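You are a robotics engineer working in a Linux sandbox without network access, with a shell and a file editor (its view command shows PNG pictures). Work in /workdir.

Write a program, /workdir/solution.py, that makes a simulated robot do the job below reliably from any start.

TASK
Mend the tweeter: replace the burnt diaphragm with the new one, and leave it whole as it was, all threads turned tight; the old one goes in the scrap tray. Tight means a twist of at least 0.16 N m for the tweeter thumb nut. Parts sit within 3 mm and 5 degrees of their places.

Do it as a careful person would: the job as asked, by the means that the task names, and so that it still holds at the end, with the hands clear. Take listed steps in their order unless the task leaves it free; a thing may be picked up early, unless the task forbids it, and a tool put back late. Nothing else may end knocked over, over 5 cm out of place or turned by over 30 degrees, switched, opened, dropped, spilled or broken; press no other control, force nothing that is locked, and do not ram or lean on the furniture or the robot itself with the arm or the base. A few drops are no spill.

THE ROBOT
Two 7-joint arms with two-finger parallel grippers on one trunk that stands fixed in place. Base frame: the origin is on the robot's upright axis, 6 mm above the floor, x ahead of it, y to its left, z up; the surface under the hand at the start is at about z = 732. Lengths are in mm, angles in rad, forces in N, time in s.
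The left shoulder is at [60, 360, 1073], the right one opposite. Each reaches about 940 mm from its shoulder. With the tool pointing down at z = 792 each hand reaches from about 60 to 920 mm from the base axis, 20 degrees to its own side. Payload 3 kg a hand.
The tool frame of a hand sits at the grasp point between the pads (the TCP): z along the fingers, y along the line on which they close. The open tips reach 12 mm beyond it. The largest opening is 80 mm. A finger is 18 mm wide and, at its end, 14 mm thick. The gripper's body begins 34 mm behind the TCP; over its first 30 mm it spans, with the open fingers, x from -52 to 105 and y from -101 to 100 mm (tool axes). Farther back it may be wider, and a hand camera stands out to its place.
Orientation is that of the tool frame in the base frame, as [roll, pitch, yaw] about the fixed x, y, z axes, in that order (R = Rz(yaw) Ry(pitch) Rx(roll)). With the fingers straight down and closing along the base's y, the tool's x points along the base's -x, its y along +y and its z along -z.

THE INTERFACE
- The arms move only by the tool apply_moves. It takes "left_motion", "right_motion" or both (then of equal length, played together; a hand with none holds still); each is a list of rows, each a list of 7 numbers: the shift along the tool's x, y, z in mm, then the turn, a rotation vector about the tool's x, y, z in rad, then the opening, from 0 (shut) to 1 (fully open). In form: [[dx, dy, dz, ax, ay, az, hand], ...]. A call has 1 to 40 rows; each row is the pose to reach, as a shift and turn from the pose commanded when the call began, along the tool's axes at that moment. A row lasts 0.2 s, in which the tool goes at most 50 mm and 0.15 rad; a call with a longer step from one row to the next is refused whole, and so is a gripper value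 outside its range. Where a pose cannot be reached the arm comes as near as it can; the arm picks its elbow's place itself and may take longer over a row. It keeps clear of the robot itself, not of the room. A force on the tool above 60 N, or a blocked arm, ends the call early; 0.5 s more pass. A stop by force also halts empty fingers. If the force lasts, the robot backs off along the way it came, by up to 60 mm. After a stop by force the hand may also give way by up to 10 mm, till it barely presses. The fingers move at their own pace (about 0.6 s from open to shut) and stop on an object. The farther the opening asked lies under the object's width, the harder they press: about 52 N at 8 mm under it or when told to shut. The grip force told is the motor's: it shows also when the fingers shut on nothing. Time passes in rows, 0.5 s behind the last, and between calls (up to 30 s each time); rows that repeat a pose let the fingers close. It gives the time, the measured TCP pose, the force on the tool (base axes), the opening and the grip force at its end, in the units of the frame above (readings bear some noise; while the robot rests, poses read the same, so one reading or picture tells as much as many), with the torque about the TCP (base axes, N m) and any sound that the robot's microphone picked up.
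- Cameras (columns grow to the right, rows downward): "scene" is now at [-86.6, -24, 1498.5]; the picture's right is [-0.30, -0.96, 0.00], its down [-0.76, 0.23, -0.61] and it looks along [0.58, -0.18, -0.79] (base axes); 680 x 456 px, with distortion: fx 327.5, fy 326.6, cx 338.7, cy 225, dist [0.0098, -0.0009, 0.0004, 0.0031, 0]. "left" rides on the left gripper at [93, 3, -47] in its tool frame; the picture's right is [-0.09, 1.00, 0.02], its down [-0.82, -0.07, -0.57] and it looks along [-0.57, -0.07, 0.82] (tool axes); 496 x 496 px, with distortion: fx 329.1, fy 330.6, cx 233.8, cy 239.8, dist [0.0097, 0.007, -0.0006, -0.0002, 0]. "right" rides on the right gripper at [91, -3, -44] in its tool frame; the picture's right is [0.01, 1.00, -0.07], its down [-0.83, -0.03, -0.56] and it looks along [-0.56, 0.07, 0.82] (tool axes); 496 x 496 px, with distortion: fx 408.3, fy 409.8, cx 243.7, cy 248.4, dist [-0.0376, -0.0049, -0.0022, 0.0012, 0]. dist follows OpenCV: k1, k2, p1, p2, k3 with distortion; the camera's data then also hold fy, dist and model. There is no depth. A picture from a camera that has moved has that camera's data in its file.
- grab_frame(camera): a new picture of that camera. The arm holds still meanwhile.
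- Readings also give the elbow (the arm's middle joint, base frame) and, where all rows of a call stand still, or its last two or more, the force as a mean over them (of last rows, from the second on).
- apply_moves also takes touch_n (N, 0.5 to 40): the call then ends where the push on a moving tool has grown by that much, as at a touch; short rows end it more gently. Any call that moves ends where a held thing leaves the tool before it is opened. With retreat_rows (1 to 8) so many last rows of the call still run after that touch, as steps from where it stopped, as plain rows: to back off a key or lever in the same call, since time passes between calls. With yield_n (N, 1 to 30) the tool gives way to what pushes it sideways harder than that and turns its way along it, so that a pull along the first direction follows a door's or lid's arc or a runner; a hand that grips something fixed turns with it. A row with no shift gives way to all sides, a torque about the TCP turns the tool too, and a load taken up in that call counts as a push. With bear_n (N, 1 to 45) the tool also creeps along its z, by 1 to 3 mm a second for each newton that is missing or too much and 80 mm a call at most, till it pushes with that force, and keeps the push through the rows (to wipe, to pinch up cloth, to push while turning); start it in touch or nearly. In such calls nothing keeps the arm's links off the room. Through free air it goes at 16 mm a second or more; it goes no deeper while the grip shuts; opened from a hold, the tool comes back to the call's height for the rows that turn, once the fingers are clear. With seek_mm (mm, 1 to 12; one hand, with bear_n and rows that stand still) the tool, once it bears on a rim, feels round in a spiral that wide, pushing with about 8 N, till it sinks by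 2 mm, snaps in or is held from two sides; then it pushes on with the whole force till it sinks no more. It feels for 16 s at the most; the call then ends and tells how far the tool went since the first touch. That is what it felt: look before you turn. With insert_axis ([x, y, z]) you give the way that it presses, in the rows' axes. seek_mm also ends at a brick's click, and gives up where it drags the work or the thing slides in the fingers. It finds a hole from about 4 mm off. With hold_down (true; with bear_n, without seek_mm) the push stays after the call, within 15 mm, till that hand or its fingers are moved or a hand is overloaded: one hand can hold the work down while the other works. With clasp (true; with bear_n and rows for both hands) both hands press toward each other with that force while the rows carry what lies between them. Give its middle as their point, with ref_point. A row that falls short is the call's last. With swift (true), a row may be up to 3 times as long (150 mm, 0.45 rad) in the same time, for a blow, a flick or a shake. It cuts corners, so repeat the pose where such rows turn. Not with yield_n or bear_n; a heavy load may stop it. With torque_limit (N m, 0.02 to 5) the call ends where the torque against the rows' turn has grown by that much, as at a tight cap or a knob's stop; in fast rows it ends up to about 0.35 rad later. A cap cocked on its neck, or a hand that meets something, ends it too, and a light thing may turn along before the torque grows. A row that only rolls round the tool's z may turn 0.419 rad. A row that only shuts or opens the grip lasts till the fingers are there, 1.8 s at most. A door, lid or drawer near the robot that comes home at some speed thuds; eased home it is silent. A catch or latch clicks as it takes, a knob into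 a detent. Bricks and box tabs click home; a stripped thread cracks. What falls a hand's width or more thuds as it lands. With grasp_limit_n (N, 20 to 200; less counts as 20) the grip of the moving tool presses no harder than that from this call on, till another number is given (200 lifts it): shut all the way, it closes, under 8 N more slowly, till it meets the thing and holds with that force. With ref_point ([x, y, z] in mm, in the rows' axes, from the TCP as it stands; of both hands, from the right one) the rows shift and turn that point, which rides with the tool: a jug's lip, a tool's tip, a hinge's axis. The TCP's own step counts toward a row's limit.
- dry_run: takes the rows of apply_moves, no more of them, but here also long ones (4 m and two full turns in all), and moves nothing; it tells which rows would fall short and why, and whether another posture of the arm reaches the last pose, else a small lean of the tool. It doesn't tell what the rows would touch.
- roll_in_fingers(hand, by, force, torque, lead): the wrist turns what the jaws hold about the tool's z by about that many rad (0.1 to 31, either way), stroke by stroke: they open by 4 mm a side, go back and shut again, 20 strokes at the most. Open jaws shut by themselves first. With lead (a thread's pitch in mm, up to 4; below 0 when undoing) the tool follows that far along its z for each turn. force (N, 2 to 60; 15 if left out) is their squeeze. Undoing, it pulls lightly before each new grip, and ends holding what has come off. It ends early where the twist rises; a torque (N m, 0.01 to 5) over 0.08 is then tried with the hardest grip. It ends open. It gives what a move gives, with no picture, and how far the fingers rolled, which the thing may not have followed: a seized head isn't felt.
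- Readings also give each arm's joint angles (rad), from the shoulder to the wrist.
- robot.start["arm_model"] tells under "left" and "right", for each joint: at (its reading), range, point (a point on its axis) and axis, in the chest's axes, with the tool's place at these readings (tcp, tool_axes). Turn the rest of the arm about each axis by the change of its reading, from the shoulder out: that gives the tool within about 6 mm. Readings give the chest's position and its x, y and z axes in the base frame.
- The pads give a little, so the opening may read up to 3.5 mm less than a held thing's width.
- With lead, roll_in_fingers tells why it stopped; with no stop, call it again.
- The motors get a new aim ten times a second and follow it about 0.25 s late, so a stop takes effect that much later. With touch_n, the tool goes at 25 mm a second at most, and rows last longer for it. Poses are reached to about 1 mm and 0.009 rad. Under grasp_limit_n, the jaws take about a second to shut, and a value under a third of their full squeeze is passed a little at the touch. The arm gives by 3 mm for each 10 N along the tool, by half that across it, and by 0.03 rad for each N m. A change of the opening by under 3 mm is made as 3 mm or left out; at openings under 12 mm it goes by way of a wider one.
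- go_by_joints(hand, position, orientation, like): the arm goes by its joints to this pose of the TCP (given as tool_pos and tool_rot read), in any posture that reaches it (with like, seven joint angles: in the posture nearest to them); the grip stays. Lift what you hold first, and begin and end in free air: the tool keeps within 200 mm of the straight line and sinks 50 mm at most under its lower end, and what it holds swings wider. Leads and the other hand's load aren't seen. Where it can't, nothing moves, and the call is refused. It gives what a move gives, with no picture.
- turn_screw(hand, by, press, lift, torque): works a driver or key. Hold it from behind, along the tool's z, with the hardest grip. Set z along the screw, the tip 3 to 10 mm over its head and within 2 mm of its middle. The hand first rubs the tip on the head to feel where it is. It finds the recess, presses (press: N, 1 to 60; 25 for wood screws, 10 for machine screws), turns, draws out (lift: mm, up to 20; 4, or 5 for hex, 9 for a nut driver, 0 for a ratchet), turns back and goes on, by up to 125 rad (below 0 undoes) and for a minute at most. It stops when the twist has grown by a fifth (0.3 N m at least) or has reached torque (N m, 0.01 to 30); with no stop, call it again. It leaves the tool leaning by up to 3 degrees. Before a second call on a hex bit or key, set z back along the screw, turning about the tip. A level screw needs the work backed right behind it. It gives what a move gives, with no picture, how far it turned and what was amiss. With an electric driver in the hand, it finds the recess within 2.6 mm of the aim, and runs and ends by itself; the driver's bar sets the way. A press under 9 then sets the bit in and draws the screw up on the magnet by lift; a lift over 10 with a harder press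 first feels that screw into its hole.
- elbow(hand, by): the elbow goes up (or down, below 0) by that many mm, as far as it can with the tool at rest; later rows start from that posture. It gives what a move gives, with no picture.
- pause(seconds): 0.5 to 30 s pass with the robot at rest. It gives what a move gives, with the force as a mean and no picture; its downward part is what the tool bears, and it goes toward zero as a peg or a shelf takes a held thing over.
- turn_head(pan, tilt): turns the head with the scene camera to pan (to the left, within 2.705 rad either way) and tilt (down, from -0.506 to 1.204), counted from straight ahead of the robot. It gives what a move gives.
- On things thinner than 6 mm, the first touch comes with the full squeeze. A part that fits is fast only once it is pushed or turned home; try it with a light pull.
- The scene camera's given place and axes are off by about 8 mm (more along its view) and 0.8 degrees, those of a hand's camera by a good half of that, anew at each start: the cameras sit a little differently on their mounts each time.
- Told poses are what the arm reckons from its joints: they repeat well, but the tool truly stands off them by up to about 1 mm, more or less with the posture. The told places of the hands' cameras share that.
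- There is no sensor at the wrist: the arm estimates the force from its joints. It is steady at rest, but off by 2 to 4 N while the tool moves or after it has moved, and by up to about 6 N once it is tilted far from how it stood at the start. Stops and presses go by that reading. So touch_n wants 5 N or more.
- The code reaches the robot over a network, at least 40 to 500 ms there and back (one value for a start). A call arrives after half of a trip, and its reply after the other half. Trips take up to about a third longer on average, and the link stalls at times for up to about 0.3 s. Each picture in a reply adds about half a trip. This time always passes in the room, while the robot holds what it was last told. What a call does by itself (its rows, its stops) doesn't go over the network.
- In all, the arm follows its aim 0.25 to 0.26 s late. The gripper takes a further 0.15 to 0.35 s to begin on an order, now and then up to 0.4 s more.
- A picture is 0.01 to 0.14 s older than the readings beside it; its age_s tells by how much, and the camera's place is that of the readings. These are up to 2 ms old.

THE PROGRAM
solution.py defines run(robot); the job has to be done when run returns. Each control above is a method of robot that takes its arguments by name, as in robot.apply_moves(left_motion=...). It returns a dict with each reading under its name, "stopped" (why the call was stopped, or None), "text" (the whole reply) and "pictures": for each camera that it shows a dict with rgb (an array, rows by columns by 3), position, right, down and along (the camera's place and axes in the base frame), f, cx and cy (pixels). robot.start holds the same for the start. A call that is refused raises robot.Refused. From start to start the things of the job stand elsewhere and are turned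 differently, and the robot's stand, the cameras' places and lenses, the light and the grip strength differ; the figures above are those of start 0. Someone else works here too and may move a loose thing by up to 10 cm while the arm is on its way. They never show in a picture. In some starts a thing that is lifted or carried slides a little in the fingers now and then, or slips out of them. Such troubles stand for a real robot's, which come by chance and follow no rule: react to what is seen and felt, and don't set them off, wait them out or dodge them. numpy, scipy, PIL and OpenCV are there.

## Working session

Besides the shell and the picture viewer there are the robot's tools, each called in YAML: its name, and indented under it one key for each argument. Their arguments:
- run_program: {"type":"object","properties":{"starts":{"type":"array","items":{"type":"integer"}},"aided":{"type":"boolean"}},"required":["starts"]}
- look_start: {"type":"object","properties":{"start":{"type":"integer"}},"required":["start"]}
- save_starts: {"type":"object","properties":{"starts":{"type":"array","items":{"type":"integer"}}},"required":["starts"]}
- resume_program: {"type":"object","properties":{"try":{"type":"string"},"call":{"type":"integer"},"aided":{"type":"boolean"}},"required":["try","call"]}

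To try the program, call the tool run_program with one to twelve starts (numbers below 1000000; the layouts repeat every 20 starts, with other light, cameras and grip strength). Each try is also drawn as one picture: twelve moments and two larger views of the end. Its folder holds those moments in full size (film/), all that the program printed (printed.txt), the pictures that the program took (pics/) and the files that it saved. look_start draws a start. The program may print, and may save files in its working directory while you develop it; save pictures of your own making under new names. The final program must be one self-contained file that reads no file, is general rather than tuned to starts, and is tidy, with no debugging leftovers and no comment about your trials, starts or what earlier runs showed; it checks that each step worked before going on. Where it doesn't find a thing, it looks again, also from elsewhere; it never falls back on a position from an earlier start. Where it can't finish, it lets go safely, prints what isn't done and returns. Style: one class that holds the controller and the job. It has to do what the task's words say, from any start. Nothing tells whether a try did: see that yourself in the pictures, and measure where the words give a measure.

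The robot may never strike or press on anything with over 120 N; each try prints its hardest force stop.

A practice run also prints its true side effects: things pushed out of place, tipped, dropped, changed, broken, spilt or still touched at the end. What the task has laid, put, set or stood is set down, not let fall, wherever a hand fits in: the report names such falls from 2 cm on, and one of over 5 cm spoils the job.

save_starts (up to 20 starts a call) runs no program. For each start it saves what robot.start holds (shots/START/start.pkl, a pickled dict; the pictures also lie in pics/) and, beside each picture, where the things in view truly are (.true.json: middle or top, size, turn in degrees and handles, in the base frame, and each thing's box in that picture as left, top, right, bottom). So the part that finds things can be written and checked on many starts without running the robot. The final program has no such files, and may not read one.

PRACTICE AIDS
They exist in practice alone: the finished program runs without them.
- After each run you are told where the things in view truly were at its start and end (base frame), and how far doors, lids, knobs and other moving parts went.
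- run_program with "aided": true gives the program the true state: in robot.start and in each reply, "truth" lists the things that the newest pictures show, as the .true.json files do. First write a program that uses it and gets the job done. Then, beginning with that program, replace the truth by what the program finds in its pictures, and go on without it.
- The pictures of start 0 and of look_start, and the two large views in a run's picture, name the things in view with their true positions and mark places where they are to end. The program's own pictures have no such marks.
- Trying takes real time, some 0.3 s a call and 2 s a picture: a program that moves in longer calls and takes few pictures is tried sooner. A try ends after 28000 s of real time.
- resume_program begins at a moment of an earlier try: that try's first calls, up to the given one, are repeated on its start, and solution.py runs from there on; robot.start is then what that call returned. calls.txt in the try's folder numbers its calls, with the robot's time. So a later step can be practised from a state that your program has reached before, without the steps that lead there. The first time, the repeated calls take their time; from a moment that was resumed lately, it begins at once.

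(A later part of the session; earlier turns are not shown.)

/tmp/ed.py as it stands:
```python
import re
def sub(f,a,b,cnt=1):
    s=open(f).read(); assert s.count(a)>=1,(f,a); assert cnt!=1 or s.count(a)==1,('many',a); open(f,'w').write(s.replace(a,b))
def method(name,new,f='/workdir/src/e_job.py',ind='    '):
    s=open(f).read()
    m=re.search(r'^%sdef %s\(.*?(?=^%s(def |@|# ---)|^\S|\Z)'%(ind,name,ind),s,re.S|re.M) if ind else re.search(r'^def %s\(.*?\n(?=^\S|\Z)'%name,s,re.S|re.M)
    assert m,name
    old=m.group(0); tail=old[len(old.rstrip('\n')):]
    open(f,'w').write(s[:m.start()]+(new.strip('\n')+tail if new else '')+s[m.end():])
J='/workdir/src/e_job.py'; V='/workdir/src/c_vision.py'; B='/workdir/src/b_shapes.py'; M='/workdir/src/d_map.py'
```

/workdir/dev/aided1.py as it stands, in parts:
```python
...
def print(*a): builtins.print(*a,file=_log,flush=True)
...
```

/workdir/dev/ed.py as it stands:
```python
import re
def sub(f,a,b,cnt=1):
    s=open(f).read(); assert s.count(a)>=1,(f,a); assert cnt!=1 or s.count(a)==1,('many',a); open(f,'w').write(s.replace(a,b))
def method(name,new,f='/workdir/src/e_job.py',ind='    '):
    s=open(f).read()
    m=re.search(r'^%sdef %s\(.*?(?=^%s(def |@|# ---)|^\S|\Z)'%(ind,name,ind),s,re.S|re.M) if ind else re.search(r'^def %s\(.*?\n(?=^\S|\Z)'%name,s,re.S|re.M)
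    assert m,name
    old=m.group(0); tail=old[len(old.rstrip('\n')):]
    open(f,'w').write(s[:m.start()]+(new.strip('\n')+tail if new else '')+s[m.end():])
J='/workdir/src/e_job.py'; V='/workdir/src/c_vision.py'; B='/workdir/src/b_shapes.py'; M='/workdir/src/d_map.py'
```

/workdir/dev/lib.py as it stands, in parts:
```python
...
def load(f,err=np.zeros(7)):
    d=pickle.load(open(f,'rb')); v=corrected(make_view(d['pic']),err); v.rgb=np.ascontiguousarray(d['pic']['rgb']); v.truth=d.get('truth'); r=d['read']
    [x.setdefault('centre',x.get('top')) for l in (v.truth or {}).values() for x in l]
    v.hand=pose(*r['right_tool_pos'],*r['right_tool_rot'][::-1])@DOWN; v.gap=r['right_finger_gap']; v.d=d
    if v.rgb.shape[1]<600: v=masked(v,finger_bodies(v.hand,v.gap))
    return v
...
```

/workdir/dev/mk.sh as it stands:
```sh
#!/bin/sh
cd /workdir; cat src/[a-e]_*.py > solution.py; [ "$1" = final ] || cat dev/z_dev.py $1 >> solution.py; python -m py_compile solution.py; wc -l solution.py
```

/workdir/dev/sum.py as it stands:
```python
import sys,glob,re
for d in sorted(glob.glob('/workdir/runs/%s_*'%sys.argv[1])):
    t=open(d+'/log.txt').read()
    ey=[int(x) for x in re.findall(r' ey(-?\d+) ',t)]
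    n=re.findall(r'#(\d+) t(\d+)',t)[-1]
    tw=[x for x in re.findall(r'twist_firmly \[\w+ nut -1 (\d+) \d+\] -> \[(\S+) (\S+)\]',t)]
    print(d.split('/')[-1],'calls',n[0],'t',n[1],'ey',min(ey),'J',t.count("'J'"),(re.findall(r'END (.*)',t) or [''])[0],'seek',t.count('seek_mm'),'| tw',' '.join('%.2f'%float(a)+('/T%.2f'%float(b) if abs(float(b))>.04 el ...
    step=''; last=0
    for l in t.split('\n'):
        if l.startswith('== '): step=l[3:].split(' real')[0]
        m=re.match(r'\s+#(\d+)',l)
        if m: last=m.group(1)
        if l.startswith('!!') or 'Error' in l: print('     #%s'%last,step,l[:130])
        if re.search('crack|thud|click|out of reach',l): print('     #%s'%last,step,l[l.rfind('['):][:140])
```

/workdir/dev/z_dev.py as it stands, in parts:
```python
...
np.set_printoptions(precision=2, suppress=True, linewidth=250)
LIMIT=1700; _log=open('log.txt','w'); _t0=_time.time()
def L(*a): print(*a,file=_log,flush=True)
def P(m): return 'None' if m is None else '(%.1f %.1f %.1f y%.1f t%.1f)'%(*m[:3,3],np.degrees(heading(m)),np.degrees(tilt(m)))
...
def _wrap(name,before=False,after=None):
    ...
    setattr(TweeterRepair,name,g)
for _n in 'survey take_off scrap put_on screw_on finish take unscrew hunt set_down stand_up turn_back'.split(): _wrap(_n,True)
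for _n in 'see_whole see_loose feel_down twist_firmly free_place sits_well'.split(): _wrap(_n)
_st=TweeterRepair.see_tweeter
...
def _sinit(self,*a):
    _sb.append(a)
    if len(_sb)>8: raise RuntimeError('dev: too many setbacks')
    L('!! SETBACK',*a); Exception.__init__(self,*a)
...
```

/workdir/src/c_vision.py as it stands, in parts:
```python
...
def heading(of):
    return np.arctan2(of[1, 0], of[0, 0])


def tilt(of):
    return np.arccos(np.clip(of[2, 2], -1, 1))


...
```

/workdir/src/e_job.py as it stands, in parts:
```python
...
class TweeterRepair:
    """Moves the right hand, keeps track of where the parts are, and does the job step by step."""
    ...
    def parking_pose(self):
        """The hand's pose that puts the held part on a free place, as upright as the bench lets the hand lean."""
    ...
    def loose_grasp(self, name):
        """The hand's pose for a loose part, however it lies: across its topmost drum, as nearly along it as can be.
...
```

```bash
cd /workdir && cat > /tmp/e.py <<'E'
exec(open('/workdir/dev/ed.py').read())
Z='/workdir/dev/z_dev.py'
sub(Z,"LIMIT=1700;","LIMIT=3000;")
sub(Z,"'survey take_off scrap put_on screw_on finish take unscrew hunt set_down stand_up turn_back'","'survey take_off scrap put_on screw_on finish take unscrew hunt set_down park reach'")
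sub(Z,"for _n in 'see_whole see_loose feel_down twist_firmly free_place sits_well'.split(): _wrap(_n)","for _n in 'see_loose feel_down twist_firmly sits_well'.split(): _wrap(_n)\n_wrap('inspect',after=lambda s,n,p:(p,P(s.loose.get(n))))")
sub(Z,"len(_sb)>8","len(_sb)>14")
E
python /tmp/e.py; dev/mk.sh; cat dev/sl.sh dev/x1.py | head -60; python - <<'E'
import pyflakes
E
python -m pyflakes solution.py | head
```

```text
1361 solution.py
#!/bin/sh
sed "s/ (right hand)//; s/; the commanded pose.*//; s/\['stops so far: [0-9]*'\]//; s/'s line, as.*//; s/grasp_limit_n/gl/; s/  */ /g; s/ t0\.[0-9])/)/g; s/, / /g; s/ ey-[0-9]* j[-0-9.\/]*//" | cut -c1-${1:-170}

def _x(self):
    r=self.robot.r
    def show(tag,d):
        self.note(d); print(tag,'t%.0f'%d['time_s'],P(self.hand),'e',[int(v) for v in d['right_elbow']],'j',np.round(d['right_joint angles'],1),d['stopped'] or '',[l[:150] for l in d['text'].split('\n') if not l.startswith(('time_s','left_','right_','chest','head pan','right joints','left joints'))] or '')
    def mv(*a): self.move(pose(*a)); show('mv',self.robot.last)
    def el(by):
        try: show('el%d'%by,r.elbow(hand='right',by=by))
        except r.Refused as e: print('refused',e)
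    self.clear_left_hand()
    mv(560,-50,920,0); mv(560,-50,920,2.4); el(40); el(-15); el(-15); mv(560,-50,920,0); el(60); el(-20); mv(420,-100,920,0); mv(420,-100,920,1.5); el(60); el(-15)
    d=self.robot.last
    try: show('gbj',r.go_by_joints(hand='right',position=[520,-150,930],orientation=[3.1416,0,3.1416],like=[1.4,0.4,-1.0,2.3,0.4,0.9,0.3]))
    except r.Refused as e: print('refused',e)
    mv(520,-150,930,2.8); mv(620,-300,900,2.8); mv(400,-400,900,0.6); mv(680,-430,900,0.6); mv(700,50,900,0); mv(400,50,900,-0.8); mv(520,-150,930,0)
TweeterRepair.run=_xTraceback (most recent call last):
  File "<stdin>", line 1, in <module>
ModuleNotFoundError: No module named 'pyflakes'
python3.13: No module named pyflakes
```

```bash
cd /workdir && python dev/sum.py 013 2>&1 | cut -c1-220; ls runs/013_start67 | head -5; cat runs/013_start73/printed.txt; head -c 1500 runs/013_start73/calls.txt
```

```text
013_start60 calls 511 t 830 ey -360 J 10 real 1421 cpu 53 seek 0 | tw 0.01 -0.01 0.14 0.46 0.15 0.06 -0.03 0.17 0.10 0.09 0.35
     #201 take [cover] !! SETBACK the cover slipped from the fingers
013_start62 calls 467 t 1000 ey -375 J 8 real 1526 cpu 48 seek 0 | tw -0.11 0.04 0.05 0.01 0.32 -0.15 -0.09 0.22 0.07 0.29
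013_start63 calls 516 t 977 ey -397 J 11 real 1643 cpu 56 seek 0 | tw -0.00 -0.03 0.15 0.26 0.03 -0.01 0.14 0.01 0.09 -0.06 0.03 0.09 0.03 0.35
013_start67 calls 231 t 389 ey -361 J 2 real 478 cpu 23 seek 0 | tw 
     #63 unscrew [first nut] ['heard: thud', 'stopped in row 5 (right hand): the held thing left the tool; the commanded pose is now the measured one']
     #63 unscrew [first nut] !! SETBACK the arm was stopped: stopped in row 5 (right hand): the held thing left the tool; the commanded pose is now the measure
     #64 take [first nut] !! SETBACK the first nut slipped from the fingers
     #112 hunt [first nut] !! SETBACK the first nut could not be measured
     #152 hunt [first nut] !! SETBACK the first nut could not be measured
     #192 hunt [first nut] !! SETBACK the first nut could not be measured
     #232 hunt [first nut] !! SETBACK the first nut could not be measured
013_start69 calls 436 t 714 ey -420 J 6 real 1051 cpu 44 seek 0 | tw 0.06 -0.00 -0.00 0.06 0.20 0.43 0.07 0.03 0.09 0.29
013_start70 calls 460 t 864 ey -361 J 2 real 1306 cpu 48 seek 0 | tw 0.01 0.02 -0.02 0.06 0.23 -0.00 0.01 0.02 0.05 0.01 0.02 0.52
013_start71 calls 373 t 574 ey -363 J 9 real 640 cpu 27 seek 0 | tw 
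     #103 unscrew [second nut] !! SETBACK the second nut slipped from the fingers
     #171 hunt [second nut] !! SETBACK the second nut could not be measured
     #215 hunt [second nut] !! SETBACK the second nut could not be measured
     #259 hunt [second nut] !! SETBACK the second nut could not be measured
     #317 hunt [second nut] !! SETBACK the second nut could not be measured
     #374 hunt [second nut] !! SETBACK the second nut could not be measured
013_start72 calls 463 t 809 ey -352 J 4 real 1243 cpu 47 seek 0 | tw -0.01 -0.00 -0.01 -0.01 -0.00 0.34 0.02 0.03 -0.02 0.21 0.37
013_start73 calls 198 t 364 ey -362 J 5 real 516 cpu 23 seek 0 | tw 
     #156 take [old diaphragm] ['heard: thud', 'stopped in row 2 (right hand): the held thing left the tool; the commanded pose is now the measured one']
     #156 take [old diaphragm] !! SETBACK the arm was stopped: stopped in row 2 (right hand): the held thing left the tool; the commanded pose is now the measure
     #157 take [old diaphragm] !! SETBACK the old diaphragm slipped from the fingers
     #172 hunt [old diaphragm] !! SETBACK the old diaphragm is no longer where it was
     #180 take [old diaphragm] !! SETBACK the old diaphragm is no longer where it was
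     #188 take [old diaphragm] !! SETBACK the old diaphragm is no longer where it was
     #196 take [old diaphragm] !! SETBACK the old diaphragm is no longer where it was
013_start74 calls 473 t 792 ey -378 J 4 real 1243 cpu 49 seek 0 | tw -0.05 -0.01 -0.00 0.26 -0.01 0.02 -0.01 -0.02 0.05 0.03 0.31
013_start76 calls 488 t 857 ey -360 J 4 real 1361 cpu 51 seek 0 | tw -0.00 -0.04 0.04 -0.00 0.04 0.20/T0.04 0.38 -0.05 0.01 0.02 0.02 -0.03 0.17 0.24
013_start77 calls 495 t 987 ey -354 J 2 real 1676 cpu 53 seek 0 | tw -0.01 0.01 -0.01 -0.04 0.10 0.17 0.29 0.06 -0.01 -0.01 0.17 0.31
calls.txt
film
film.png
log.txt
pics
Gave up, as the old diaphragm is no longer where it was. Not done: scrap the old diaphragm, put on the new diaphragm, put on the cover, screw the first nut tight, screw the second nut tight, check the tweeter.
1 2.6 s apply_moves
2 2.7 s grab_frame
3 4.2 s apply_moves
4 4.3 s grab_frame
5 5.6 s apply_moves
6 5.7 s grab_frame
7 7.2 s apply_moves
8 8.4 s go_by_joints
9 8.5 s grab_frame
10 10.3 s apply_moves
11 10.4 s grab_frame
12 13.4 s apply_moves
13 13.5 s grab_frame
14 16.2 s apply_moves
15 17.0 s apply_moves
16 17.1 s grab_frame
17 19.7 s apply_moves
18 20.9 s go_by_joints
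19 21.0 s grab_frame
20 23.7 s apply_moves
21 25.4 s apply_moves
22 27.0 s apply_moves
23 28.3 s go_by_joints
24 29.5 s apply_moves
25 29.6 s grab_frame
26 32.2 s apply_moves
27 33.8 s apply_moves
28 33.9 s grab_frame
29 41.5 s apply_moves
30 43.1 s apply_moves
31 43.9 s apply_moves
32 44.0 s grab_frame
33 45.9 s apply_moves
34 46.0 s grab_frame
35 48.2 s apply_moves
36 49.8 s apply_moves
37 50.8 s apply_moves
38 52.2 s apply_moves
39 52.3 s grab_frame
40 54.4 s apply_moves
41 64.0 s apply_moves
42 64.1 s grab_frame
43 74.4 s apply_moves
44 74.5 s grab_frame
45 85.3 s apply_moves
46 85.4 s grab_frame
47 95.8 s apply_moves
48 95.9 s grab_frame
49 106.5 s apply_moves
50 106.6 s grab_frame
51 117.1 s apply_moves
52 117.2 s grab_frame
53 127.3 s apply_moves
54 127.5 s grab_frame
55 137.8 s apply_moves
56 137.9 s grab_frame
57 139.3 s apply_moves
58 139.4 s grab_frame
59 139.9 s grab_frame
60 142.0 s apply_moves
61 143.4 s apply_moves
62 145.1 s apply_moves
63 146.3 s apply_moves
64 146.4 s grab_frame
65 147.3 s apply_moves
66 148.9 s apply_moves
67 151.3 s apply_moves
68 154.1 s apply_moves
69 155.3 s apply_moves
```

```bash
cd /workdir && cat > dev/lint.py <<'E'
import ast,builtins,sys,re,symtable
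src=''.join(open(f).read() for f in sorted(__import__('glob').glob('/workdir/src/[a-e]_*.py')))
top=symtable.symtable(src,'s','exec')
G={s.get_name() for s in top.get_symbols() if s.is_assigned() or s.is_imported() or s.is_namespace()}
used=set()
def walk(t):
    for s in t.get_symbols():
        n=s.get_name()
        if s.is_referenced() and (s.is_global() or t is top):
            used.add(n)
            if n not in G and not hasattr(builtins,n): print('undefined',n,'in',t.get_name())
        if t.get_type()=='function' and s.is_local() and not s.is_referenced() and n not in('_','self') and not any(n in [x.get_name() for x in c.get_symbols()] for c in t.get_children()): print('unused local',n,'in',t.get_name())
    for c in t.get_children(): walk(c)
walk(top)
print('unused globals',G-used)
meths=set(re.findall(r'^    def (\w+)\(self',src,re.M)); attrs=set()
for n in ast.walk(ast.parse(src)):
    if isinstance(n,ast.Attribute) and isinstance(n.value,ast.Name) and n.value.id=='self' and isinstance(n.ctx,ast.Store): attrs.add(n.attr)
refs=set(re.findall(r'self\.(\w+)',src))
print('unknown self.',refs-meths-attrs,'unused methods',meths-refs)
print('long',[(i+1,len(l)) for i,l in enumerate(src.split('\n')) if len(l)>120])
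E
python dev/lint.py
cat > dev/t7.py <<'E'
exec(open('lib.py').read())
def job(f):
    d=pickle.load(open(f,'rb')); j=TweeterRepair.__new__(TweeterRepair); j.dropped={}; j.misses=[]; vars(j).update(d['state']); return j,d
def P(m): return 'None' if m is None else '(%.1f %.1f %.1f y%.1f t%.1f)'%(*m[:3,3],np.degrees(heading(m)),np.degrees(tilt(m)))
if __name__=='__main__':
  for r in ('013_start62','013_start69','013_start76'):
    seen=set()
    for f in sorted(glob.glob('../runs/%s/x_*.pkl'%r)):
        j,d=job(f)
        if j.held and j.held.name not in seen:
            seen.add(j.held.name); t=time.time()
            print(r,j.held.name,'mag',P(j.magnet),'park',P(j.parking_pose()),'%.2fs'%(time.time()-t))
            for n in j.loose:
                if n!='tray':
                    t=time.time(); print('     ',n,P(j.loose[n]),P(j.loose_grasp(n)),'%.2fs'%(time.time()-t))
E
cd dev && python t7.py
```

```text
unused local .0 in genexpr
unused local .0 in genexpr
unused local hand in finger_bodies
unused local gap in finger_bodies
unused local side in finger_bodies
unused local scale in bodies
unused local .0 in genexpr
unused local scene in misses
unused local scale in misses
unused local at in placed
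unused local .0 in genexpr
unused local .0 in genexpr
unused local .0 in genexpr
unused local guess in whole_tweeter
unused local scale in parts
unused local bench in bare_mat
unused local without in things
unused local opening in roomiest
unused local places in parking_pose
unused local points in misses
unused local .0 in genexpr
unused local kinds in without_lookalikes
unused local .0 in genexpr
unused local .0 in genexpr
unused local .0 in genexpr
unused local .0 in genexpr
unused local .0 in genexpr
unused local first in over_tray
unused local shift in strokes
unused local .0 in genexpr
unused local .0 in genexpr
unused local .0 in genexpr
unused local .0 in genexpr
unused local .0 in genexpr
unused local .0 in genexpr
unused local .0 in genexpr
unused globals {'run'}
unknown self. set() unused methods {'__init__', 'run'}
long [(806, 123), (807, 123), (822, 125)]
013_start62 first nut mag (420.7 -80.5 780.3 y-40.6 t0.0) park (600.0 -120.1 775.5 y64.1 t0.0) 0.13s
      new diaphragm (420.0 -264.1 742.5 y0.0 t0.0) (420.0 -264.1 760.9 y45.0 t0.0) 0.07s
013_start62 second nut mag (420.4 -80.1 780.3 y-40.8 t0.0) park (616.0 -136.0 774.9 y16.2 t0.0) 0.11s
      new diaphragm (420.0 -264.1 742.5 y0.0 t0.0) (420.0 -264.1 760.9 y45.0 t0.0) 0.07s
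      first nut (606.3 -48.5 742.5 y-151.3 t0.0) (606.3 -48.5 775.4 y28.7 t0.0) 0.07s
013_start62 cover mag (420.1 -79.3 780.3 y-40.5 t0.0) park (535.9 71.3 784.7 y82.3 t0.0) 0.11s
      new diaphragm (420.0 -264.1 742.5 y0.0 t0.0) (420.0 -264.1 760.9 y45.0 t0.0) 0.06s
      first nut (606.3 -48.5 742.5 y-151.3 t0.0) (606.3 -48.5 775.4 y28.7 t0.0) 0.06s
      second nut (603.9 -127.7 742.5 y-142.0 t0.0) (603.9 -127.7 775.4 y53.0 t0.0) 0.06s
013_start62 old diaphragm mag (420.3 -79.5 780.3 y-40.4 t0.0) park (392.0 104.1 761.0 y94.5 t0.0) 0.11s
      new diaphragm (420.0 -264.1 742.5 y0.0 t0.0) (420.0 -264.1 760.9 y45.0 t0.0) 0.07s
      first nut (606.3 -48.5 742.5 y-151.3 t0.0) (606.3 -48.5 775.4 y28.7 t0.0) 0.07s
      second nut (603.9 -127.7 742.5 y-142.0 t0.0) (603.9 -127.7 775.4 y53.0 t0.0) 0.07s
      cover (540.2 67.7 742.5 y-40.4 t0.0) (540.2 67.7 784.3 y49.6 t0.0) 0.07s
013_start62 new diaphragm mag (420.3 -79.5 780.3 y-40.4 t0.0) park (392.0 103.7 761.7 y94.5 t0.0) 0.12s
      first nut (606.3 -48.5 742.5 y-151.3 t0.0) (606.3 -48.5 775.4 y28.7 t0.0) 0.09s
      second nut (603.9 -127.7 742.5 y-142.0 t0.0) (603.9 -127.7 775.4 y53.0 t0.0) 0.07s
      cover (540.2 67.7 742.5 y-40.4 t0.0) (540.2 67.7 784.3 y49.6 t0.0) 0.06s
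      old diaphragm (556.1 -254.8 746.5 y-174.6 t0.0) (556.1 -254.8 764.9 y95.4 t0.0) 0.07s
013_start69 first nut mag (428.4 -190.2 767.1 y-83.7 t0.0) park (616.0 -40.0 761.9 y24.2 t0.0) 0.11s
      new diaphragm (521.3 -19.6 731.2 y0.0 t0.0) (521.3 -19.6 748.9 y75.0 t0.0) 0.07s
013_start69 second nut mag (428.9 -190.2 767.1 y-84.0 t0.0) park (600.0 40.0 761.8 y76.6 t0.0) 0.11s
      new diaphragm (521.3 -19.6 731.2 y0.0 t0.0) (521.3 -19.6 748.9 y75.0 t0.0) 0.07s
      first nut (615.6 -42.1 731.2 y-62.6 t0.0) (615.6 -42.1 762.4 y87.4 t0.0) 0.07s
013_start69 cover mag (428.5 -190.7 767.1 y-83.8 t0.0) park (424.0 55.4 770.0 y88.9 t0.0) 0.11s
      new diaphragm (521.3 -19.6 731.2 y0.0 t0.0) (521.3 -19.6 748.9 y75.0 t0.0) 0.06s
      first nut (615.6 -42.1 731.2 y-62.6 t0.0) (615.6 -42.1 762.4 y87.4 t0.0) 0.06s
      second nut (406.9 -59.9 731.2 y-80.9 t0.0) (406.9 -59.9 762.4 y54.1 t0.0) 0.06s
013_start69 old diaphragm mag (428.9 -190.5 767.1 y-84.0 t0.0) park (599.9 39.4 748.8 y76.6 t0.0) 0.11s
      new diaphragm (521.3 -19.6 731.2 y0.0 t0.0) (521.3 -19.6 748.9 y105.0 t0.0) 0.07s
      first nut (615.6 -42.1 731.2 y-62.6 t0.0) (615.6 -42.1 762.4 y87.4 t0.0) 0.07s
      second nut (406.9 -59.9 731.2 y-80.9 t0.0) (406.9 -59.9 762.4 y54.1 t0.0) 0.07s
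      cover (424.1 63.6 731.2 y-83.6 t0.0) (424.1 63.6 770.5 y6.4 t0.0) 0.06s
013_start69 new diaphragm mag (428.9 -190.5 767.1 y-84.0 t0.0) park (535.9 -56.5 749.6 y72.7 t0.0) 0.11s
      first nut (615.6 -42.1 731.2 y-62.6 t0.0) (615.6 -42.1 762.4 y87.4 t0.0) 0.07s
      second nut (406.9 -59.9 731.2 y-80.9 t0.0) (406.9 -59.9 762.4 y54.1 t0.0) 0.07s
      cover (424.1 63.6 731.2 y-83.6 t0.0) (424.1 63.6 770.5 y6.4 t0.0) 0.06s
      old diaphragm (583.1 -182.7 735.2 y-114.8 t0.0) (583.1 -182.7 752.9 y65.2 t0.0) 0.07s
013_start76 first nut mag (684.4 -34.7 774.8 y50.1 t0.0) park (584.0 -152.0 768.8 y61.8 t0.0) 0.11s
      new diaphragm (555.0 -245.4 738.1 y0.0 t0.0) (555.0 -245.4 756.1 y60.0 t0.0) 0.07s
013_start76 second nut mag (684.1 -34.8 774.8 y50.2 t0.0) park (568.0 -72.0 768.8 y23.8 t0.0) 0.11s
      new diaphragm (555.0 -245.4 738.1 y0.0 t0.0) (555.0 -245.4 756.1 y60.0 t0.0) 0.07s
      first nut (556.4 -148.5 738.1 y-37.7 t0.0) (556.4 -148.5 770.0 y67.3 t0.0) 0.07s
013_start76 cover mag (684.0 -34.7 774.8 y49.9 t0.0) park (711.7 -184.4 778.2 y55.2 t0.0) 0.11s
      new diaphragm (555.0 -245.4 738.1 y0.0 t0.0) (555.0 -245.4 756.1 y60.0 t0.0) 0.07s
      first nut (556.4 -148.5 738.1 y-37.7 t0.0) (556.4 -148.5 770.0 y67.3 t0.0) 0.06s
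      second nut (564.0 25.8 738.1 y7.2 t0.0) (564.0 25.8 770.0 y82.2 t0.0) 0.06s
013_start76 old diaphragm mag (683.6 -34.6 774.8 y50.1 t0.0) park (550.7 -56.6 754.3 y26.0 t0.0) 0.11s
      new diaphragm (555.0 -245.4 738.1 y0.0 t0.0) (555.0 -245.4 756.1 y60.0 t0.0) 0.07s
      first nut (556.4 -148.5 738.1 y-37.7 t0.0) (556.4 -148.5 770.0 y67.3 t0.0) 0.07s
      second nut (564.0 25.8 738.1 y7.2 t0.0) (564.0 25.8 770.0 y82.2 t0.0) 0.07s
      cover (712.0 -184.2 738.1 y-129.9 t0.0) (712.0 -184.2 778.4 y140.1 t0.0) 0.07s
013_start76 new diaphragm mag (683.6 -34.6 774.8 y50.1 t0.0) park (600.3 -231.6 756.6 y53.4 t0.0) 0.11s
      first nut (556.4 -148.5 738.1 y-37.7 t0.0) (556.4 -148.5 770.0 y67.3 t0.0) 0.07s
      second nut (564.0 25.8 738.1 y7.2 t0.0) (564.0 25.8 770.0 y82.2 t0.0) 0.07s
      cover (712.0 -184.2 738.1 y-129.9 t0.0) (712.0 -184.2 778.4 y140.1 t0.0) 0.07s
      old diaphragm (676.5 -357.2 742.1 y-8.2 t0.0) (676.5 -357.2 760.1 y81.8 t0.0) 0.07s
```

run_program:
  starts: [60,61,64,65,67,68,71,73]
  aided: true

```text
start 60: the program ran to its end; ended at 937 s after 520 calls; force stops 0; side effects: none; picture: runs/014_start60/film.png
truly, at the start (base frame, mm): horn tweeter magnet middle [576.0, -28.0, 760.0], turned -132.0 degrees; throat cover middle [576.0, -28.0, 792.0], turned -132.0 degrees; new diaphragm middle [364.0, -278.0, 740.0], turned 142.0 degrees; tweeter thumb nut middle [607.0, 6.0, 791.0], turned -151.0 degrees; tweeter thumb nut middle [546.0, -63.0, 791.0], turned -149.0 degrees; scrap top [510.0, -276.0, 736.0], turned 33.0 degrees; scrap tray middle [510.0, -276.0, 743.0], turned 33.0 degrees; yellow plug middle [472.0, 194.0, 738.0], turned -95.0 degrees; yellow patch lead middle [401.0, 261.0, 735.0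]; yellow plug middle [507.0, 289.0, 738.0], turned -102.0 degrees; level meter middle [633.0, 237.0, 759.0], turned -100.0 degrees; green plug middle [443.0, 342.0, 738.0], turned -112.0 degrees
truly, at the end (base frame, mm): horn tweeter magnet middle [576.0, -28.0, 760.0], turned -131.0 degrees; throat cover middle [576.0, -28.0, 792.0], turned -132.0 degrees; new diaphragm middle [576.0, -28.0, 777.0], turned 131.0 degrees; tweeter thumb nut middle [607.0, 7.0, 790.0], turned 138.0 degrees; tweeter thumb nut middle [546.0, -63.0, 790.0], turned -91.0 degrees; burnt diaphragm middle [511.0, -275.0, 744.0], turned -102.0 degrees; scrap top [510.0, -276.0, 736.0], turned 33.0 degrees; leaflet middle [795.0, -40.0, 856.0], turned -91.0 degrees; yellow plug middle [472.0, 194.0, 738.0], turned -95.0 degrees; level meter middle [633.0, 237.0, 759.0], turned -100.0 degrees; scrap tray middle [510.0, -276.0, 743.0], turned 33.0 degrees; green plug middle [443.0, 342.0, 738.0], turned -112.0 degrees; green patch lead middle [372.0, 399.0, 735.0]; green plug middle [476.0, 391.0, 738.0], turned -107.0 degrees; orange plug middle [490.0, 473.0, 739.0], turned -54.0 degrees; yellow patch lead middle [401.0, 261.0, 735.0]
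The tweeter is mended.

start 61: the program ran to its end; ended at 1165 s after 536 calls; force stops 0; side effects: none; picture: runs/014_start61/film.png
truly, at the start (base frame, mm): horn tweeter magnet middle [575.0, 2.0, 765.0], turned -21.0 degrees; throat cover middle [575.0, 2.0, 794.0], turned -21.0 degrees; new diaphragm middle [434.0, -252.0, 746.0], turned -179.0 degrees; tweeter thumb nut middle [536.0, 18.0, 792.0], turned -21.0 degrees; tweeter thumb nut middle [615.0, -13.0, 792.0], turned -21.0 degrees; burnt diaphragm middle [575.0, 2.0, 780.0], turned -21.0 degrees; scrap top [639.0, -273.0, 742.0], turned 68.0 degrees; scrap tray middle [639.0, -273.0, 750.0], turned 68.0 degrees; yellow plug middle [555.0, 191.0, 745.0], turned -61.0 degrees; yellow patch lead middle [464.0, 213.0, 741.0]; yellow plug middle [554.0, 250.0, 745.0], turned -99.0 degrees; level meter middle [695.0, 175.0, 765.0], turned -82.0 degrees; green plug middle [561.0, 321.0, 745.0], turned -99.0 degrees; leaflet middle [851.0, -175.0, 876.0], turned -82.0 degrees; green patch lead middle [461.0, 358.0, 741.0]; green plug middle [544.0, 379.0, 745.0], turned -102.0 degrees
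truly, at the end (base frame, mm): horn tweeter magnet middle [566.0, 13.0, 765.0], turned -47.0 degrees; throat cover middle [565.0, 13.0, 794.0], turned -48.0 degrees; new diaphragm middle [566.0, 13.0, 780.0], turned -106.0 degrees; tweeter thumb nut middle [537.0, 44.0, 797.0], turned 162.0 degrees; tweeter thumb nut middle [594.0, -18.0, 792.0], turned 116.0 degrees; burnt diaphragm middle [637.0, -274.0, 750.0], turned -156.0 degrees; scrap top [639.0, -273.0, 742.0], turned 68.0 degrees; yellow plug middle [555.0, 191.0, 745.0], turned -61.0 degrees; level meter middle [695.0, 175.0, 765.0], turned -82.0 degrees; yellow patch lead middle [464.0, 213.0, 741.0]; yellow plug middle [554.0, 250.0, 745.0], turned -99.0 degrees; green patch lead middle [461.0, 358.0, 741.0]; leaflet middle [851.0, -175.0, 876.0], turned -82.0 degrees; scrap tray middle [639.0, -273.0, 750.0], turned 68.0 degrees; orange plug middle [539.0, 411.0, 746.0], turned -90.0 degrees; green plug middle [544.0, 379.0, 745.0], turned -102.0 degrees
Gave up, as the fingers met something on the way down to the cover. Not done: screw the second nut tight, check the tweeter.

start 64: the program ran to its end; ended at 851 s after 437 calls; force stops 0; side effects: none; picture: runs/014_start64/film.png
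truly, at the start (base frame, mm): horn tweeter magnet middle [595.0, -81.0, 777.0], turned -163.0 degrees; throat cover middle [595.0, -81.0, 811.0], turned -163.0 degrees; new diaphragm middle [468.0, -440.0, 756.0], turned 157.0 degrees; tweeter thumb nut middle [642.0, -67.0, 810.0], turned -129.0 degrees; tweeter thumb nut middle [549.0, -95.0, 809.0], turned 116.0 degrees; scrap top [628.0, -260.0, 751.0], turned 138.0 degrees; yellow plug middle [562.0, 155.0, 753.0], turned -81.0 degrees; yellow plug middle [555.0, 195.0, 753.0], turned -78.0 degrees; level meter middle [715.0, 95.0, 773.0], turned -99.0 degrees; green plug middle [560.0, 235.0, 753.0], turned -125.0 degrees; yellow patch lead middle [469.0, 154.0, 750.0]; green plug middle [573.0, 298.0, 753.0], turned -108.0 degrees; dummy load middle [721.0, 292.0, 773.0], turned -105.0 degrees; green patch lead middle [481.0, 298.0, 750.0]; orange plug middle [590.0, 371.0, 754.0], turned -97.0 degrees; scrap tray middle [628.0, -260.0, 758.0], turned 138.0 degrees
truly, at the end (base frame, mm): horn tweeter magnet middle [593.0, -82.0, 777.0], turned -164.0 degrees; throat cover middle [593.0, -82.0, 811.0], turned -164.0 degrees; new diaphragm middle [594.0, -81.0, 794.0], turned -125.0 degrees; tweeter thumb nut middle [640.0, -68.0, 808.0], turned 6.0 degrees; tweeter thumb nut middle [547.0, -95.0, 808.0], turned -92.0 degrees; burnt diaphragm middle [628.0, -261.0, 759.0], turned -87.0 degrees; scrap top [628.0, -260.0, 751.0], turned 138.0 degrees; scrap tray middle [628.0, -260.0, 758.0], turned 138.0 degrees; level meter middle [715.0, 95.0, 773.0], turned -99.0 degrees; leaflet middle [852.0, -206.0, 885.0], turned -101.0 degrees; yellow plug middle [562.0, 155.0, 753.0], turned -81.0 degrees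; yellow patch lead middle [469.0, 154.0, 750.0]; yellow plug middle [555.0, 195.0, 753.0], turned -78.0 degrees; green patch lead middle [481.0, 298.0, 750.0]; orange plug middle [590.0, 371.0, 754.0], turned -97.0 degrees; green plug middle [573.0, 298.0, 753.0], turned -108.0 degrees
The tweeter is mended.

start 65: the program ran to its end; ended at 989 s after 543 calls; force stops 0; side effects: none; picture: runs/014_start65/film.png
truly, at the start (base frame, mm): horn tweeter magnet middle [566.0, -134.0, 771.0], turned -122.0 degrees; throat cover middle [566.0, -134.0, 800.0], turned -122.0 degrees; new diaphragm middle [405.0, -353.0, 752.0], turned 105.0 degrees; tweeter thumb nut middle [589.0, -97.0, 798.0], turned -122.0 degrees; tweeter thumb nut middle [544.0, -170.0, 798.0], turned -122.0 degrees; scrap top [581.0, -300.0, 748.0], turned -82.0 degrees; yellow plug middle [490.0, 144.0, 751.0], turned -81.0 degrees; yellow patch lead middle [389.0, 168.0, 747.0]; scrap tray middle [581.0, -300.0, 756.0], turned -82.0 degrees; yellow plug middle [462.0, 249.0, 751.0], turned -57.0 degrees; green plug middle [474.0, 303.0, 751.0], turned -93.0 degrees; level meter middle [670.0, 210.0, 772.0], turned -79.0 degrees; green plug middle [488.0, 332.0, 751.0], turned -115.0 degrees
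truly, at the end (base frame, mm): horn tweeter magnet middle [573.0, -123.0, 771.0], turned -134.0 degrees; throat cover middle [573.0, -123.0, 800.0], turned -133.0 degrees; new diaphragm middle [573.0, -122.0, 786.0], turned 116.0 degrees; tweeter thumb nut middle [603.0, -92.0, 798.0], turned 69.0 degrees; tweeter thumb nut middle [544.0, -153.0, 798.0], turned 132.0 degrees; burnt diaphragm middle [578.0, -297.0, 756.0], turned -127.0 degrees; scrap top [581.0, -299.0, 748.0], turned -82.0 degrees; scrap tray middle [581.0, -299.0, 756.0], turned -82.0 degrees; leaflet middle [850.0, -90.0, 877.0], turned -79.0 degrees; green patch lead middle [400.0, 348.0, 748.0]; orange plug middle [471.0, 408.0, 752.0], turned -79.0 degrees; yellow plug middle [490.0, 144.0, 751.0], turned -81.0 degrees; green plug middle [488.0, 332.0, 751.0], turned -115.0 degrees; green plug middle [474.0, 303.0, 751.0], turned -93.0 degrees; yellow plug middle [462.0, 249.0, 751.0], turned -57.0 degrees; blue plug middle [463.0, 549.0, 752.0], turned -76.0 degrees
Gave up, as the fingers met something on the way down to the cover. Not done: check the tweeter.

start 67: the program ran to its end; ended at 1078 s after 533 calls; force stops 0; side effects: none; picture: runs/014_start67/film.png
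truly, at the start (base frame, mm): horn tweeter magnet middle [523.0, -145.0, 771.0], turned -123.0 degrees; throat cover middle [523.0, -145.0, 800.0], turned -123.0 degrees; new diaphragm middle [687.0, -74.0, 752.0], turned 129.0 degrees; tweeter thumb nut middle [546.0, -109.0, 798.0], turned -123.0 degrees; tweeter thumb nut middle [500.0, -180.0, 798.0], turned 51.0 degrees; scrap top [708.0, -277.0, 748.0], turned -145.0 degrees; yellow patch lead middle [525.0, 134.0, 748.0]; yellow plug middle [590.0, 186.0, 752.0], turned -40.0 degrees; scrap tray middle [708.0, -277.0, 755.0], turned -145.0 degrees; yellow plug middle [618.0, 161.0, 751.0], turned -78.0 degrees; green patch lead middle [529.0, 269.0, 748.0]; green plug middle [617.0, 244.0, 751.0], turned -89.0 degrees; green plug middle [624.0, 271.0, 751.0], turned -102.0 degrees
truly, at the end (base frame, mm): horn tweeter magnet middle [520.0, -138.0, 771.0], turned -144.0 degrees; throat cover middle [520.0, -137.0, 800.0], turned -144.0 degrees; new diaphragm middle [520.0, -138.0, 786.0], turned 105.0 degrees; tweeter thumb nut middle [554.0, -113.0, 798.0], turned 86.0 degrees; tweeter thumb nut middle [485.0, -163.0, 798.0], turned 0.0 degrees; burnt diaphragm middle [708.0, -278.0, 756.0], turned -99.0 degrees; scrap top [709.0, -277.0, 748.0], turned -145.0 degrees; scrap tray middle [709.0, -277.0, 755.0], turned -145.0 degrees; yellow patch lead middle [525.0, 134.0, 748.0]; orange plug middle [580.0, 370.0, 752.0], turned -66.0 degrees; yellow plug middle [618.0, 161.0, 751.0], turned -78.0 degrees; green patch lead middle [529.0, 269.0, 748.0]; yellow plug middle [590.0, 186.0, 752.0], turned -40.0 degrees; blue plug middle [576.0, 525.0, 752.0], turned -57.0 degrees; green plug middle [624.0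, 271.0, 751.0], turned -102.0 degrees; green plug middle [617.0, 244.0, 751.0], turned -89.0 degrees
Gave up, as the fingers met something on the way down to the cover. Not done: check the tweeter.

start 68: the program ran to its end; ended at 930 s after 458 calls; force stops 0; side effects: none; picture: runs/014_start68/film.png
truly, at the start (base frame, mm): horn tweeter magnet middle [654.0, 18.0, 771.0], turned -72.0 degrees; throat cover middle [654.0, 18.0, 802.0], turned -72.0 degrees; new diaphragm middle [455.0, -117.0, 750.0], turned -149.0 degrees; tweeter thumb nut middle [640.0, 61.0, 801.0], turned 71.0 degrees; tweeter thumb nut middle [668.0, -26.0, 800.0], turned -72.0 degrees; scrap top [638.0, -161.0, 746.0], turned 176.0 degrees; scrap tray middle [638.0, -161.0, 753.0], turned 176.0 degrees; yellow plug middle [573.0, 249.0, 749.0], turned -87.0 degrees; yellow plug middle [551.0, 285.0, 749.0], turned -99.0 degrees; yellow patch lead middle [469.0, 262.0, 745.0]; green plug middle [557.0, 319.0, 749.0], turned -97.0 degrees; level meter middle [749.0, 236.0, 770.0], turned -89.0 degrees; leaflet middle [861.0, -152.0, 885.0], turned -89.0 degrees; green patch lead middle [457.0, 352.0, 745.0]; green plug middle [545.0, 392.0, 749.0], turned -86.0 degrees; dummy load middle [696.0, 429.0, 770.0], turned -88.0 degrees
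truly, at the end (base frame, mm): horn tweeter magnet middle [655.0, 18.0, 771.0], turned -72.0 degrees; throat cover middle [655.0, 18.0, 802.0], turned -72.0 degrees; new diaphragm middle [655.0, 18.0, 787.0], turned -117.0 degrees; tweeter thumb nut middle [641.0, 61.0, 800.0], turned -111.0 degrees; tweeter thumb nut middle [668.0, -26.0, 800.0], turned 109.0 degrees; burnt diaphragm middle [639.0, -162.0, 754.0], turned -135.0 degrees; scrap top [638.0, -161.0, 746.0], turned 176.0 degrees; scrap tray middle [638.0, -161.0, 753.0], turned 176.0 degrees; leaflet middle [861.0, -152.0, 885.0], turned -89.0 degrees; level meter middle [749.0, 236.0, 770.0], turned -89.0 degrees; yellow plug middle [573.0, 249.0, 749.0], turned -87.0 degrees; green patch lead middle [457.0, 352.0, 745.0]; yellow plug middle [551.0, 285.0, 749.0], turned -99.0 degrees; green plug middle [545.0, 392.0, 749.0], turned -86.0 degrees; yellow patch lead middle [469.0, 262.0, 745.0]; green plug middle [557.0, 319.0, 749.0], turned -97.0 degrees
The tweeter is mended.

start 71: the program ran to its end; ended at 921 s after 514 calls; force stops 0; side effects: none; picture: runs/014_start71/film.png
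truly, at the start (base frame, mm): horn tweeter magnet middle [572.0, -91.0, 775.0], turned -107.0 degrees; throat cover middle [572.0, -91.0, 807.0], turned -107.0 degrees; new diaphragm middle [452.0, -388.0, 755.0], turned -163.0 degrees; tweeter thumb nut middle [585.0, -47.0, 805.0], turned -107.0 degrees; tweeter thumb nut middle [559.0, -135.0, 805.0], turned -107.0 degrees; scrap top [638.0, -284.0, 751.0], turned -85.0 degrees; yellow patch lead middle [506.0, 174.0, 750.0]; yellow plug middle [592.0, 111.0, 753.0], turned -107.0 degrees; green patch lead middle [486.0, 281.0, 750.0]; yellow plug middle [600.0, 216.0, 753.0], turned -96.0 degrees; level meter middle [695.0, 133.0, 773.0], turned -108.0 degrees; green plug middle [588.0, 293.0, 753.0], turned -58.0 degrees; scrap tray middle [638.0, -284.0, 757.0], turned -85.0 degrees; green plug middle [555.0, 327.0, 753.0], turned -89.0 degrees; orange plug middle [530.0, 381.0, 754.0], turned -53.0 degrees
truly, at the end (base frame, mm): horn tweeter magnet middle [572.0, -90.0, 775.0], turned -107.0 degrees; throat cover middle [572.0, -89.0, 807.0], turned -107.0 degrees; new diaphragm middle [572.0, -90.0, 791.0], turned -120.0 degrees; tweeter thumb nut middle [585.0, -46.0, 805.0], turned 99.0 degrees; tweeter thumb nut middle [559.0, -133.0, 805.0], turned 63.0 degrees; burnt diaphragm middle [638.0, -285.0, 759.0], turned -131.0 degrees; scrap top [638.0, -284.0, 751.0], turned -85.0 degrees; yellow plug middle [592.0, 111.0, 753.0], turned -107.0 degrees; scrap tray middle [638.0, -284.0, 757.0], turned -85.0 degrees; level meter middle [695.0, 133.0, 773.0], turned -108.0 degrees; yellow patch lead middle [506.0, 174.0, 750.0]; orange plug middle [530.0, 381.0, 754.0], turned -53.0 degrees; leaflet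 middle [864.0, -274.0, 889.0], turned -101.0 degrees; green patch lead middle [486.0, 281.0, 750.0]; blue plug middle [515.0, 486.0, 754.0], turned -86.0 degrees; green plug middle [555.0, 327.0, 753.0], turned -89.0 degrees
The tweeter is mended.

start 73: the program ran to its end; ended at 1048 s after 607 calls; force stops 0; side effects: none; picture: runs/014_start73/film.png
truly, at the start (base frame, mm): horn tweeter magnet middle [539.0, -63.0, 759.0], turned -107.0 degrees; throat cover middle [539.0, -63.0, 788.0], turned -107.0 degrees; new diaphragm middle [586.0, -425.0, 740.0], turned 174.0 degrees; tweeter thumb nut middle [551.0, -22.0, 786.0], turned -107.0 degrees; tweeter thumb nut middle [527.0, -104.0, 786.0], turned -107.0 degrees; burnt diaphragm middle [539.0, -63.0, 774.0], turned -107.0 degrees; scrap top [689.0, -193.0, 736.0], turned -105.0 degrees; yellow patch lead middle [516.0, 184.0, 735.0]; yellow plug middle [609.0, 154.0, 739.0], turned -86.0 degrees; yellow plug middle [605.0, 232.0, 739.0], turned -82.0 degrees; level meter middle [729.0, 169.0, 758.0], turned -107.0 degrees; green plug middle [605.0, 281.0, 739.0], turned -91.0 degrees; green patch lead middle [514.0, 311.0, 735.0]; green plug middle [606.0, 337.0, 739.0], turned -91.0 degrees; scrap tray middle [689.0, -193.0, 743.0], turned -105.0 degrees; orange plug middle [567.0, 399.0, 740.0], turned -65.0 degrees
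truly, at the end (base frame, mm): horn tweeter magnet middle [539.0, -60.0, 759.0], turned -105.0 degrees; throat cover middle [539.0, -60.0, 788.0], turned -105.0 degrees; new diaphragm middle [586.0, -425.0, 740.0], turned 174.0 degrees; tweeter thumb nut middle [511.0, -132.0, 747.0], turned -16.0 degrees; tweeter thumb nut middle [528.0, -101.0, 786.0], turned -105.0 degrees; burnt diaphragm middle [540.0, -61.0, 774.0], turned -106.0 degrees; scrap top [689.0, -193.0, 736.0], turned -105.0 degrees; yellow plug middle [609.0, 154.0, 739.0], turned -86.0 degrees; level meter middle [729.0, 169.0, 758.0], turned -107.0 degrees; yellow patch lead middle [516.0, 184.0, 735.0]; yellow plug middle [605.0, 232.0, 739.0], turned -82.0 degrees; green plug middle [605.0, 281.0, 739.0], turned -91.0 degrees; scrap tray middle [689.0, -193.0, 743.0], turned -105.0 degrees; green patch lead middle [514.0, 311.0, 735.0]; orange plug middle [567.0, 399.0, 740.0], turned -65.0 degrees; green plug middle [606.0, 337.0, 739.0], turned -91.0 degrees
Gave up, as the first nut is nowhere to be seen. Not done: take off the first nut, take off the second nut, take off the cover, scrap the old diaphragm, put on the new diaphragm, put on the cover, screw the first nut tight, screw the second nut tight, check the tweeter.
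```

```bash
cd /workdir && sed -i "s/('\/T%.2f'%float(b) if abs(float(b))>.04 else '')/('T' if b=='True' else '')/" dev/sum.py && python dev/sum.py 014 2>&1 | cut -c1-200
```

```text
014_start60 calls 520 t 937 ey -360 J 12 real 1267 cpu 57 seek 0 | tw 0.12 0.02
     #66 park [] ['heard: thud', 'stopped in row 3 (right hand): the held thing left the tool; the commanded pose is now the measured one']
     #66 park [] !! SETBACK the first nut slipped from the fingers
     #347 reach [second nut] ['heard: thud', 'stopped in row 1 (right hand): the held thing left the tool; the commanded pose is now the measured one']
     #347 reach [second nut] !! SETBACK the second nut slipped from the fingers
014_start61 calls 536 t 1165 ey -354 J 12 real 1541 cpu 52 seek 0 | tw 0.05 0.39
     #414 reach [first nut] !! SETBACK the fingers lost the first nut
     #417 screw_on [first nut] !! SETBACK the fingers lost the first nut
     #489 reach [second nut] !! SETBACK the tweeter turns along with the second nut
     #498 reach [cover] !! SETBACK the fingers met something on the way down to the cover
     #506 reach [cover] !! SETBACK the fingers met something on the way down to the cover
     #513 reach [cover] !! SETBACK the fingers met something on the way down to the cover
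     #520 reach [cover] !! SETBACK the fingers met something on the way down to the cover
     #527 reach [cover] !! SETBACK the fingers met something on the way down to the cover
     #534 reach [cover] !! SETBACK the fingers met something on the way down to the cover
014_start64 calls 437 t 851 ey -396 J 8 real 1140 cpu 43 seek 0 | tw 0.06 -0.00
014_start65 calls 543 t 989 ey -359 J 7 real 1417 cpu 60 seek 0 | tw 0.05 0.03
     #69 park [] ['heard: thud', 'stopped in row 5 (right hand): the held thing left the tool; the commanded pose is now the measured one']
     #69 park [] !! SETBACK the first nut slipped from the fingers
     #499 reach [cover] !! SETBACK the fingers met something on the way down to the cover
     #506 reach [cover] !! SETBACK the fingers met something on the way down to the cover
     #513 reach [cover] !! SETBACK the fingers met something on the way down to the cover
     #520 reach [cover] !! SETBACK the fingers met something on the way down to the cover
     #527 reach [cover] !! SETBACK the fingers met something on the way down to the cover
     #534 reach [cover] !! SETBACK the fingers met something on the way down to the cover
     #541 reach [cover] !! SETBACK the fingers met something on the way down to the cover
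014_start67 calls 533 t 1078 ey -361 J 7 real 1600 cpu 55 seek 0 | tw 0.05 -0.01
     #489 reach [cover] !! SETBACK the fingers met something on the way down to the cover
     #496 reach [cover] !! SETBACK the fingers met something on the way down to the cover
     #503 reach [cover] !! SETBACK the fingers met something on the way down to the cover
     #510 reach [cover] !! SETBACK the fingers met something on the way down to the cover
     #517 reach [cover] !! SETBACK the fingers met something on the way down to the cover
     #524 reach [cover] !! SETBACK the fingers met something on the way down to the cover
     #531 reach [cover] !! SETBACK the fingers met something on the way down to the cover
014_start68 calls 458 t 930 ey -348 J 4 real 1311 cpu 47 seek 0 | tw -0.00 0.01
014_start71 calls 514 t 921 ey -371 J 8 real 1218 cpu 55 seek 0 | tw -0.03 -0.00
     #111 reach [second nut 8 -0.800] !! SETBACK the second nut slipped from the fingers
     #356 reach [second nut] !! SETBACK the second nut slipped from the fingers
014_start73 calls 607 t 1048 ey -420 J 29 real 1076 cpu 315 seek 0 | tw 
     #63 park [] ['heard: thud', 'stopped in row 4 (right hand): the held thing left the tool; the commanded pose is now the measured one']
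     #63 park [] !! SETBACK the first nut slipped from the fingers
     #80 hunt [first nut] !! SETBACK the first nut is no longer where it was
     #183 hunt [first nut] !! SETBACK the first nut is nowhere to be seen
     #288 hunt [first nut] !! SETBACK the first nut is nowhere to be seen
     #392 hunt [first nut] !! SETBACK the first nut is nowhere to be seen
     #499 hunt [first nut] !! SETBACK the first nut is nowhere to be seen
     #606 hunt [first nut] !! SETBACK the first nut is nowhere to be seen
```

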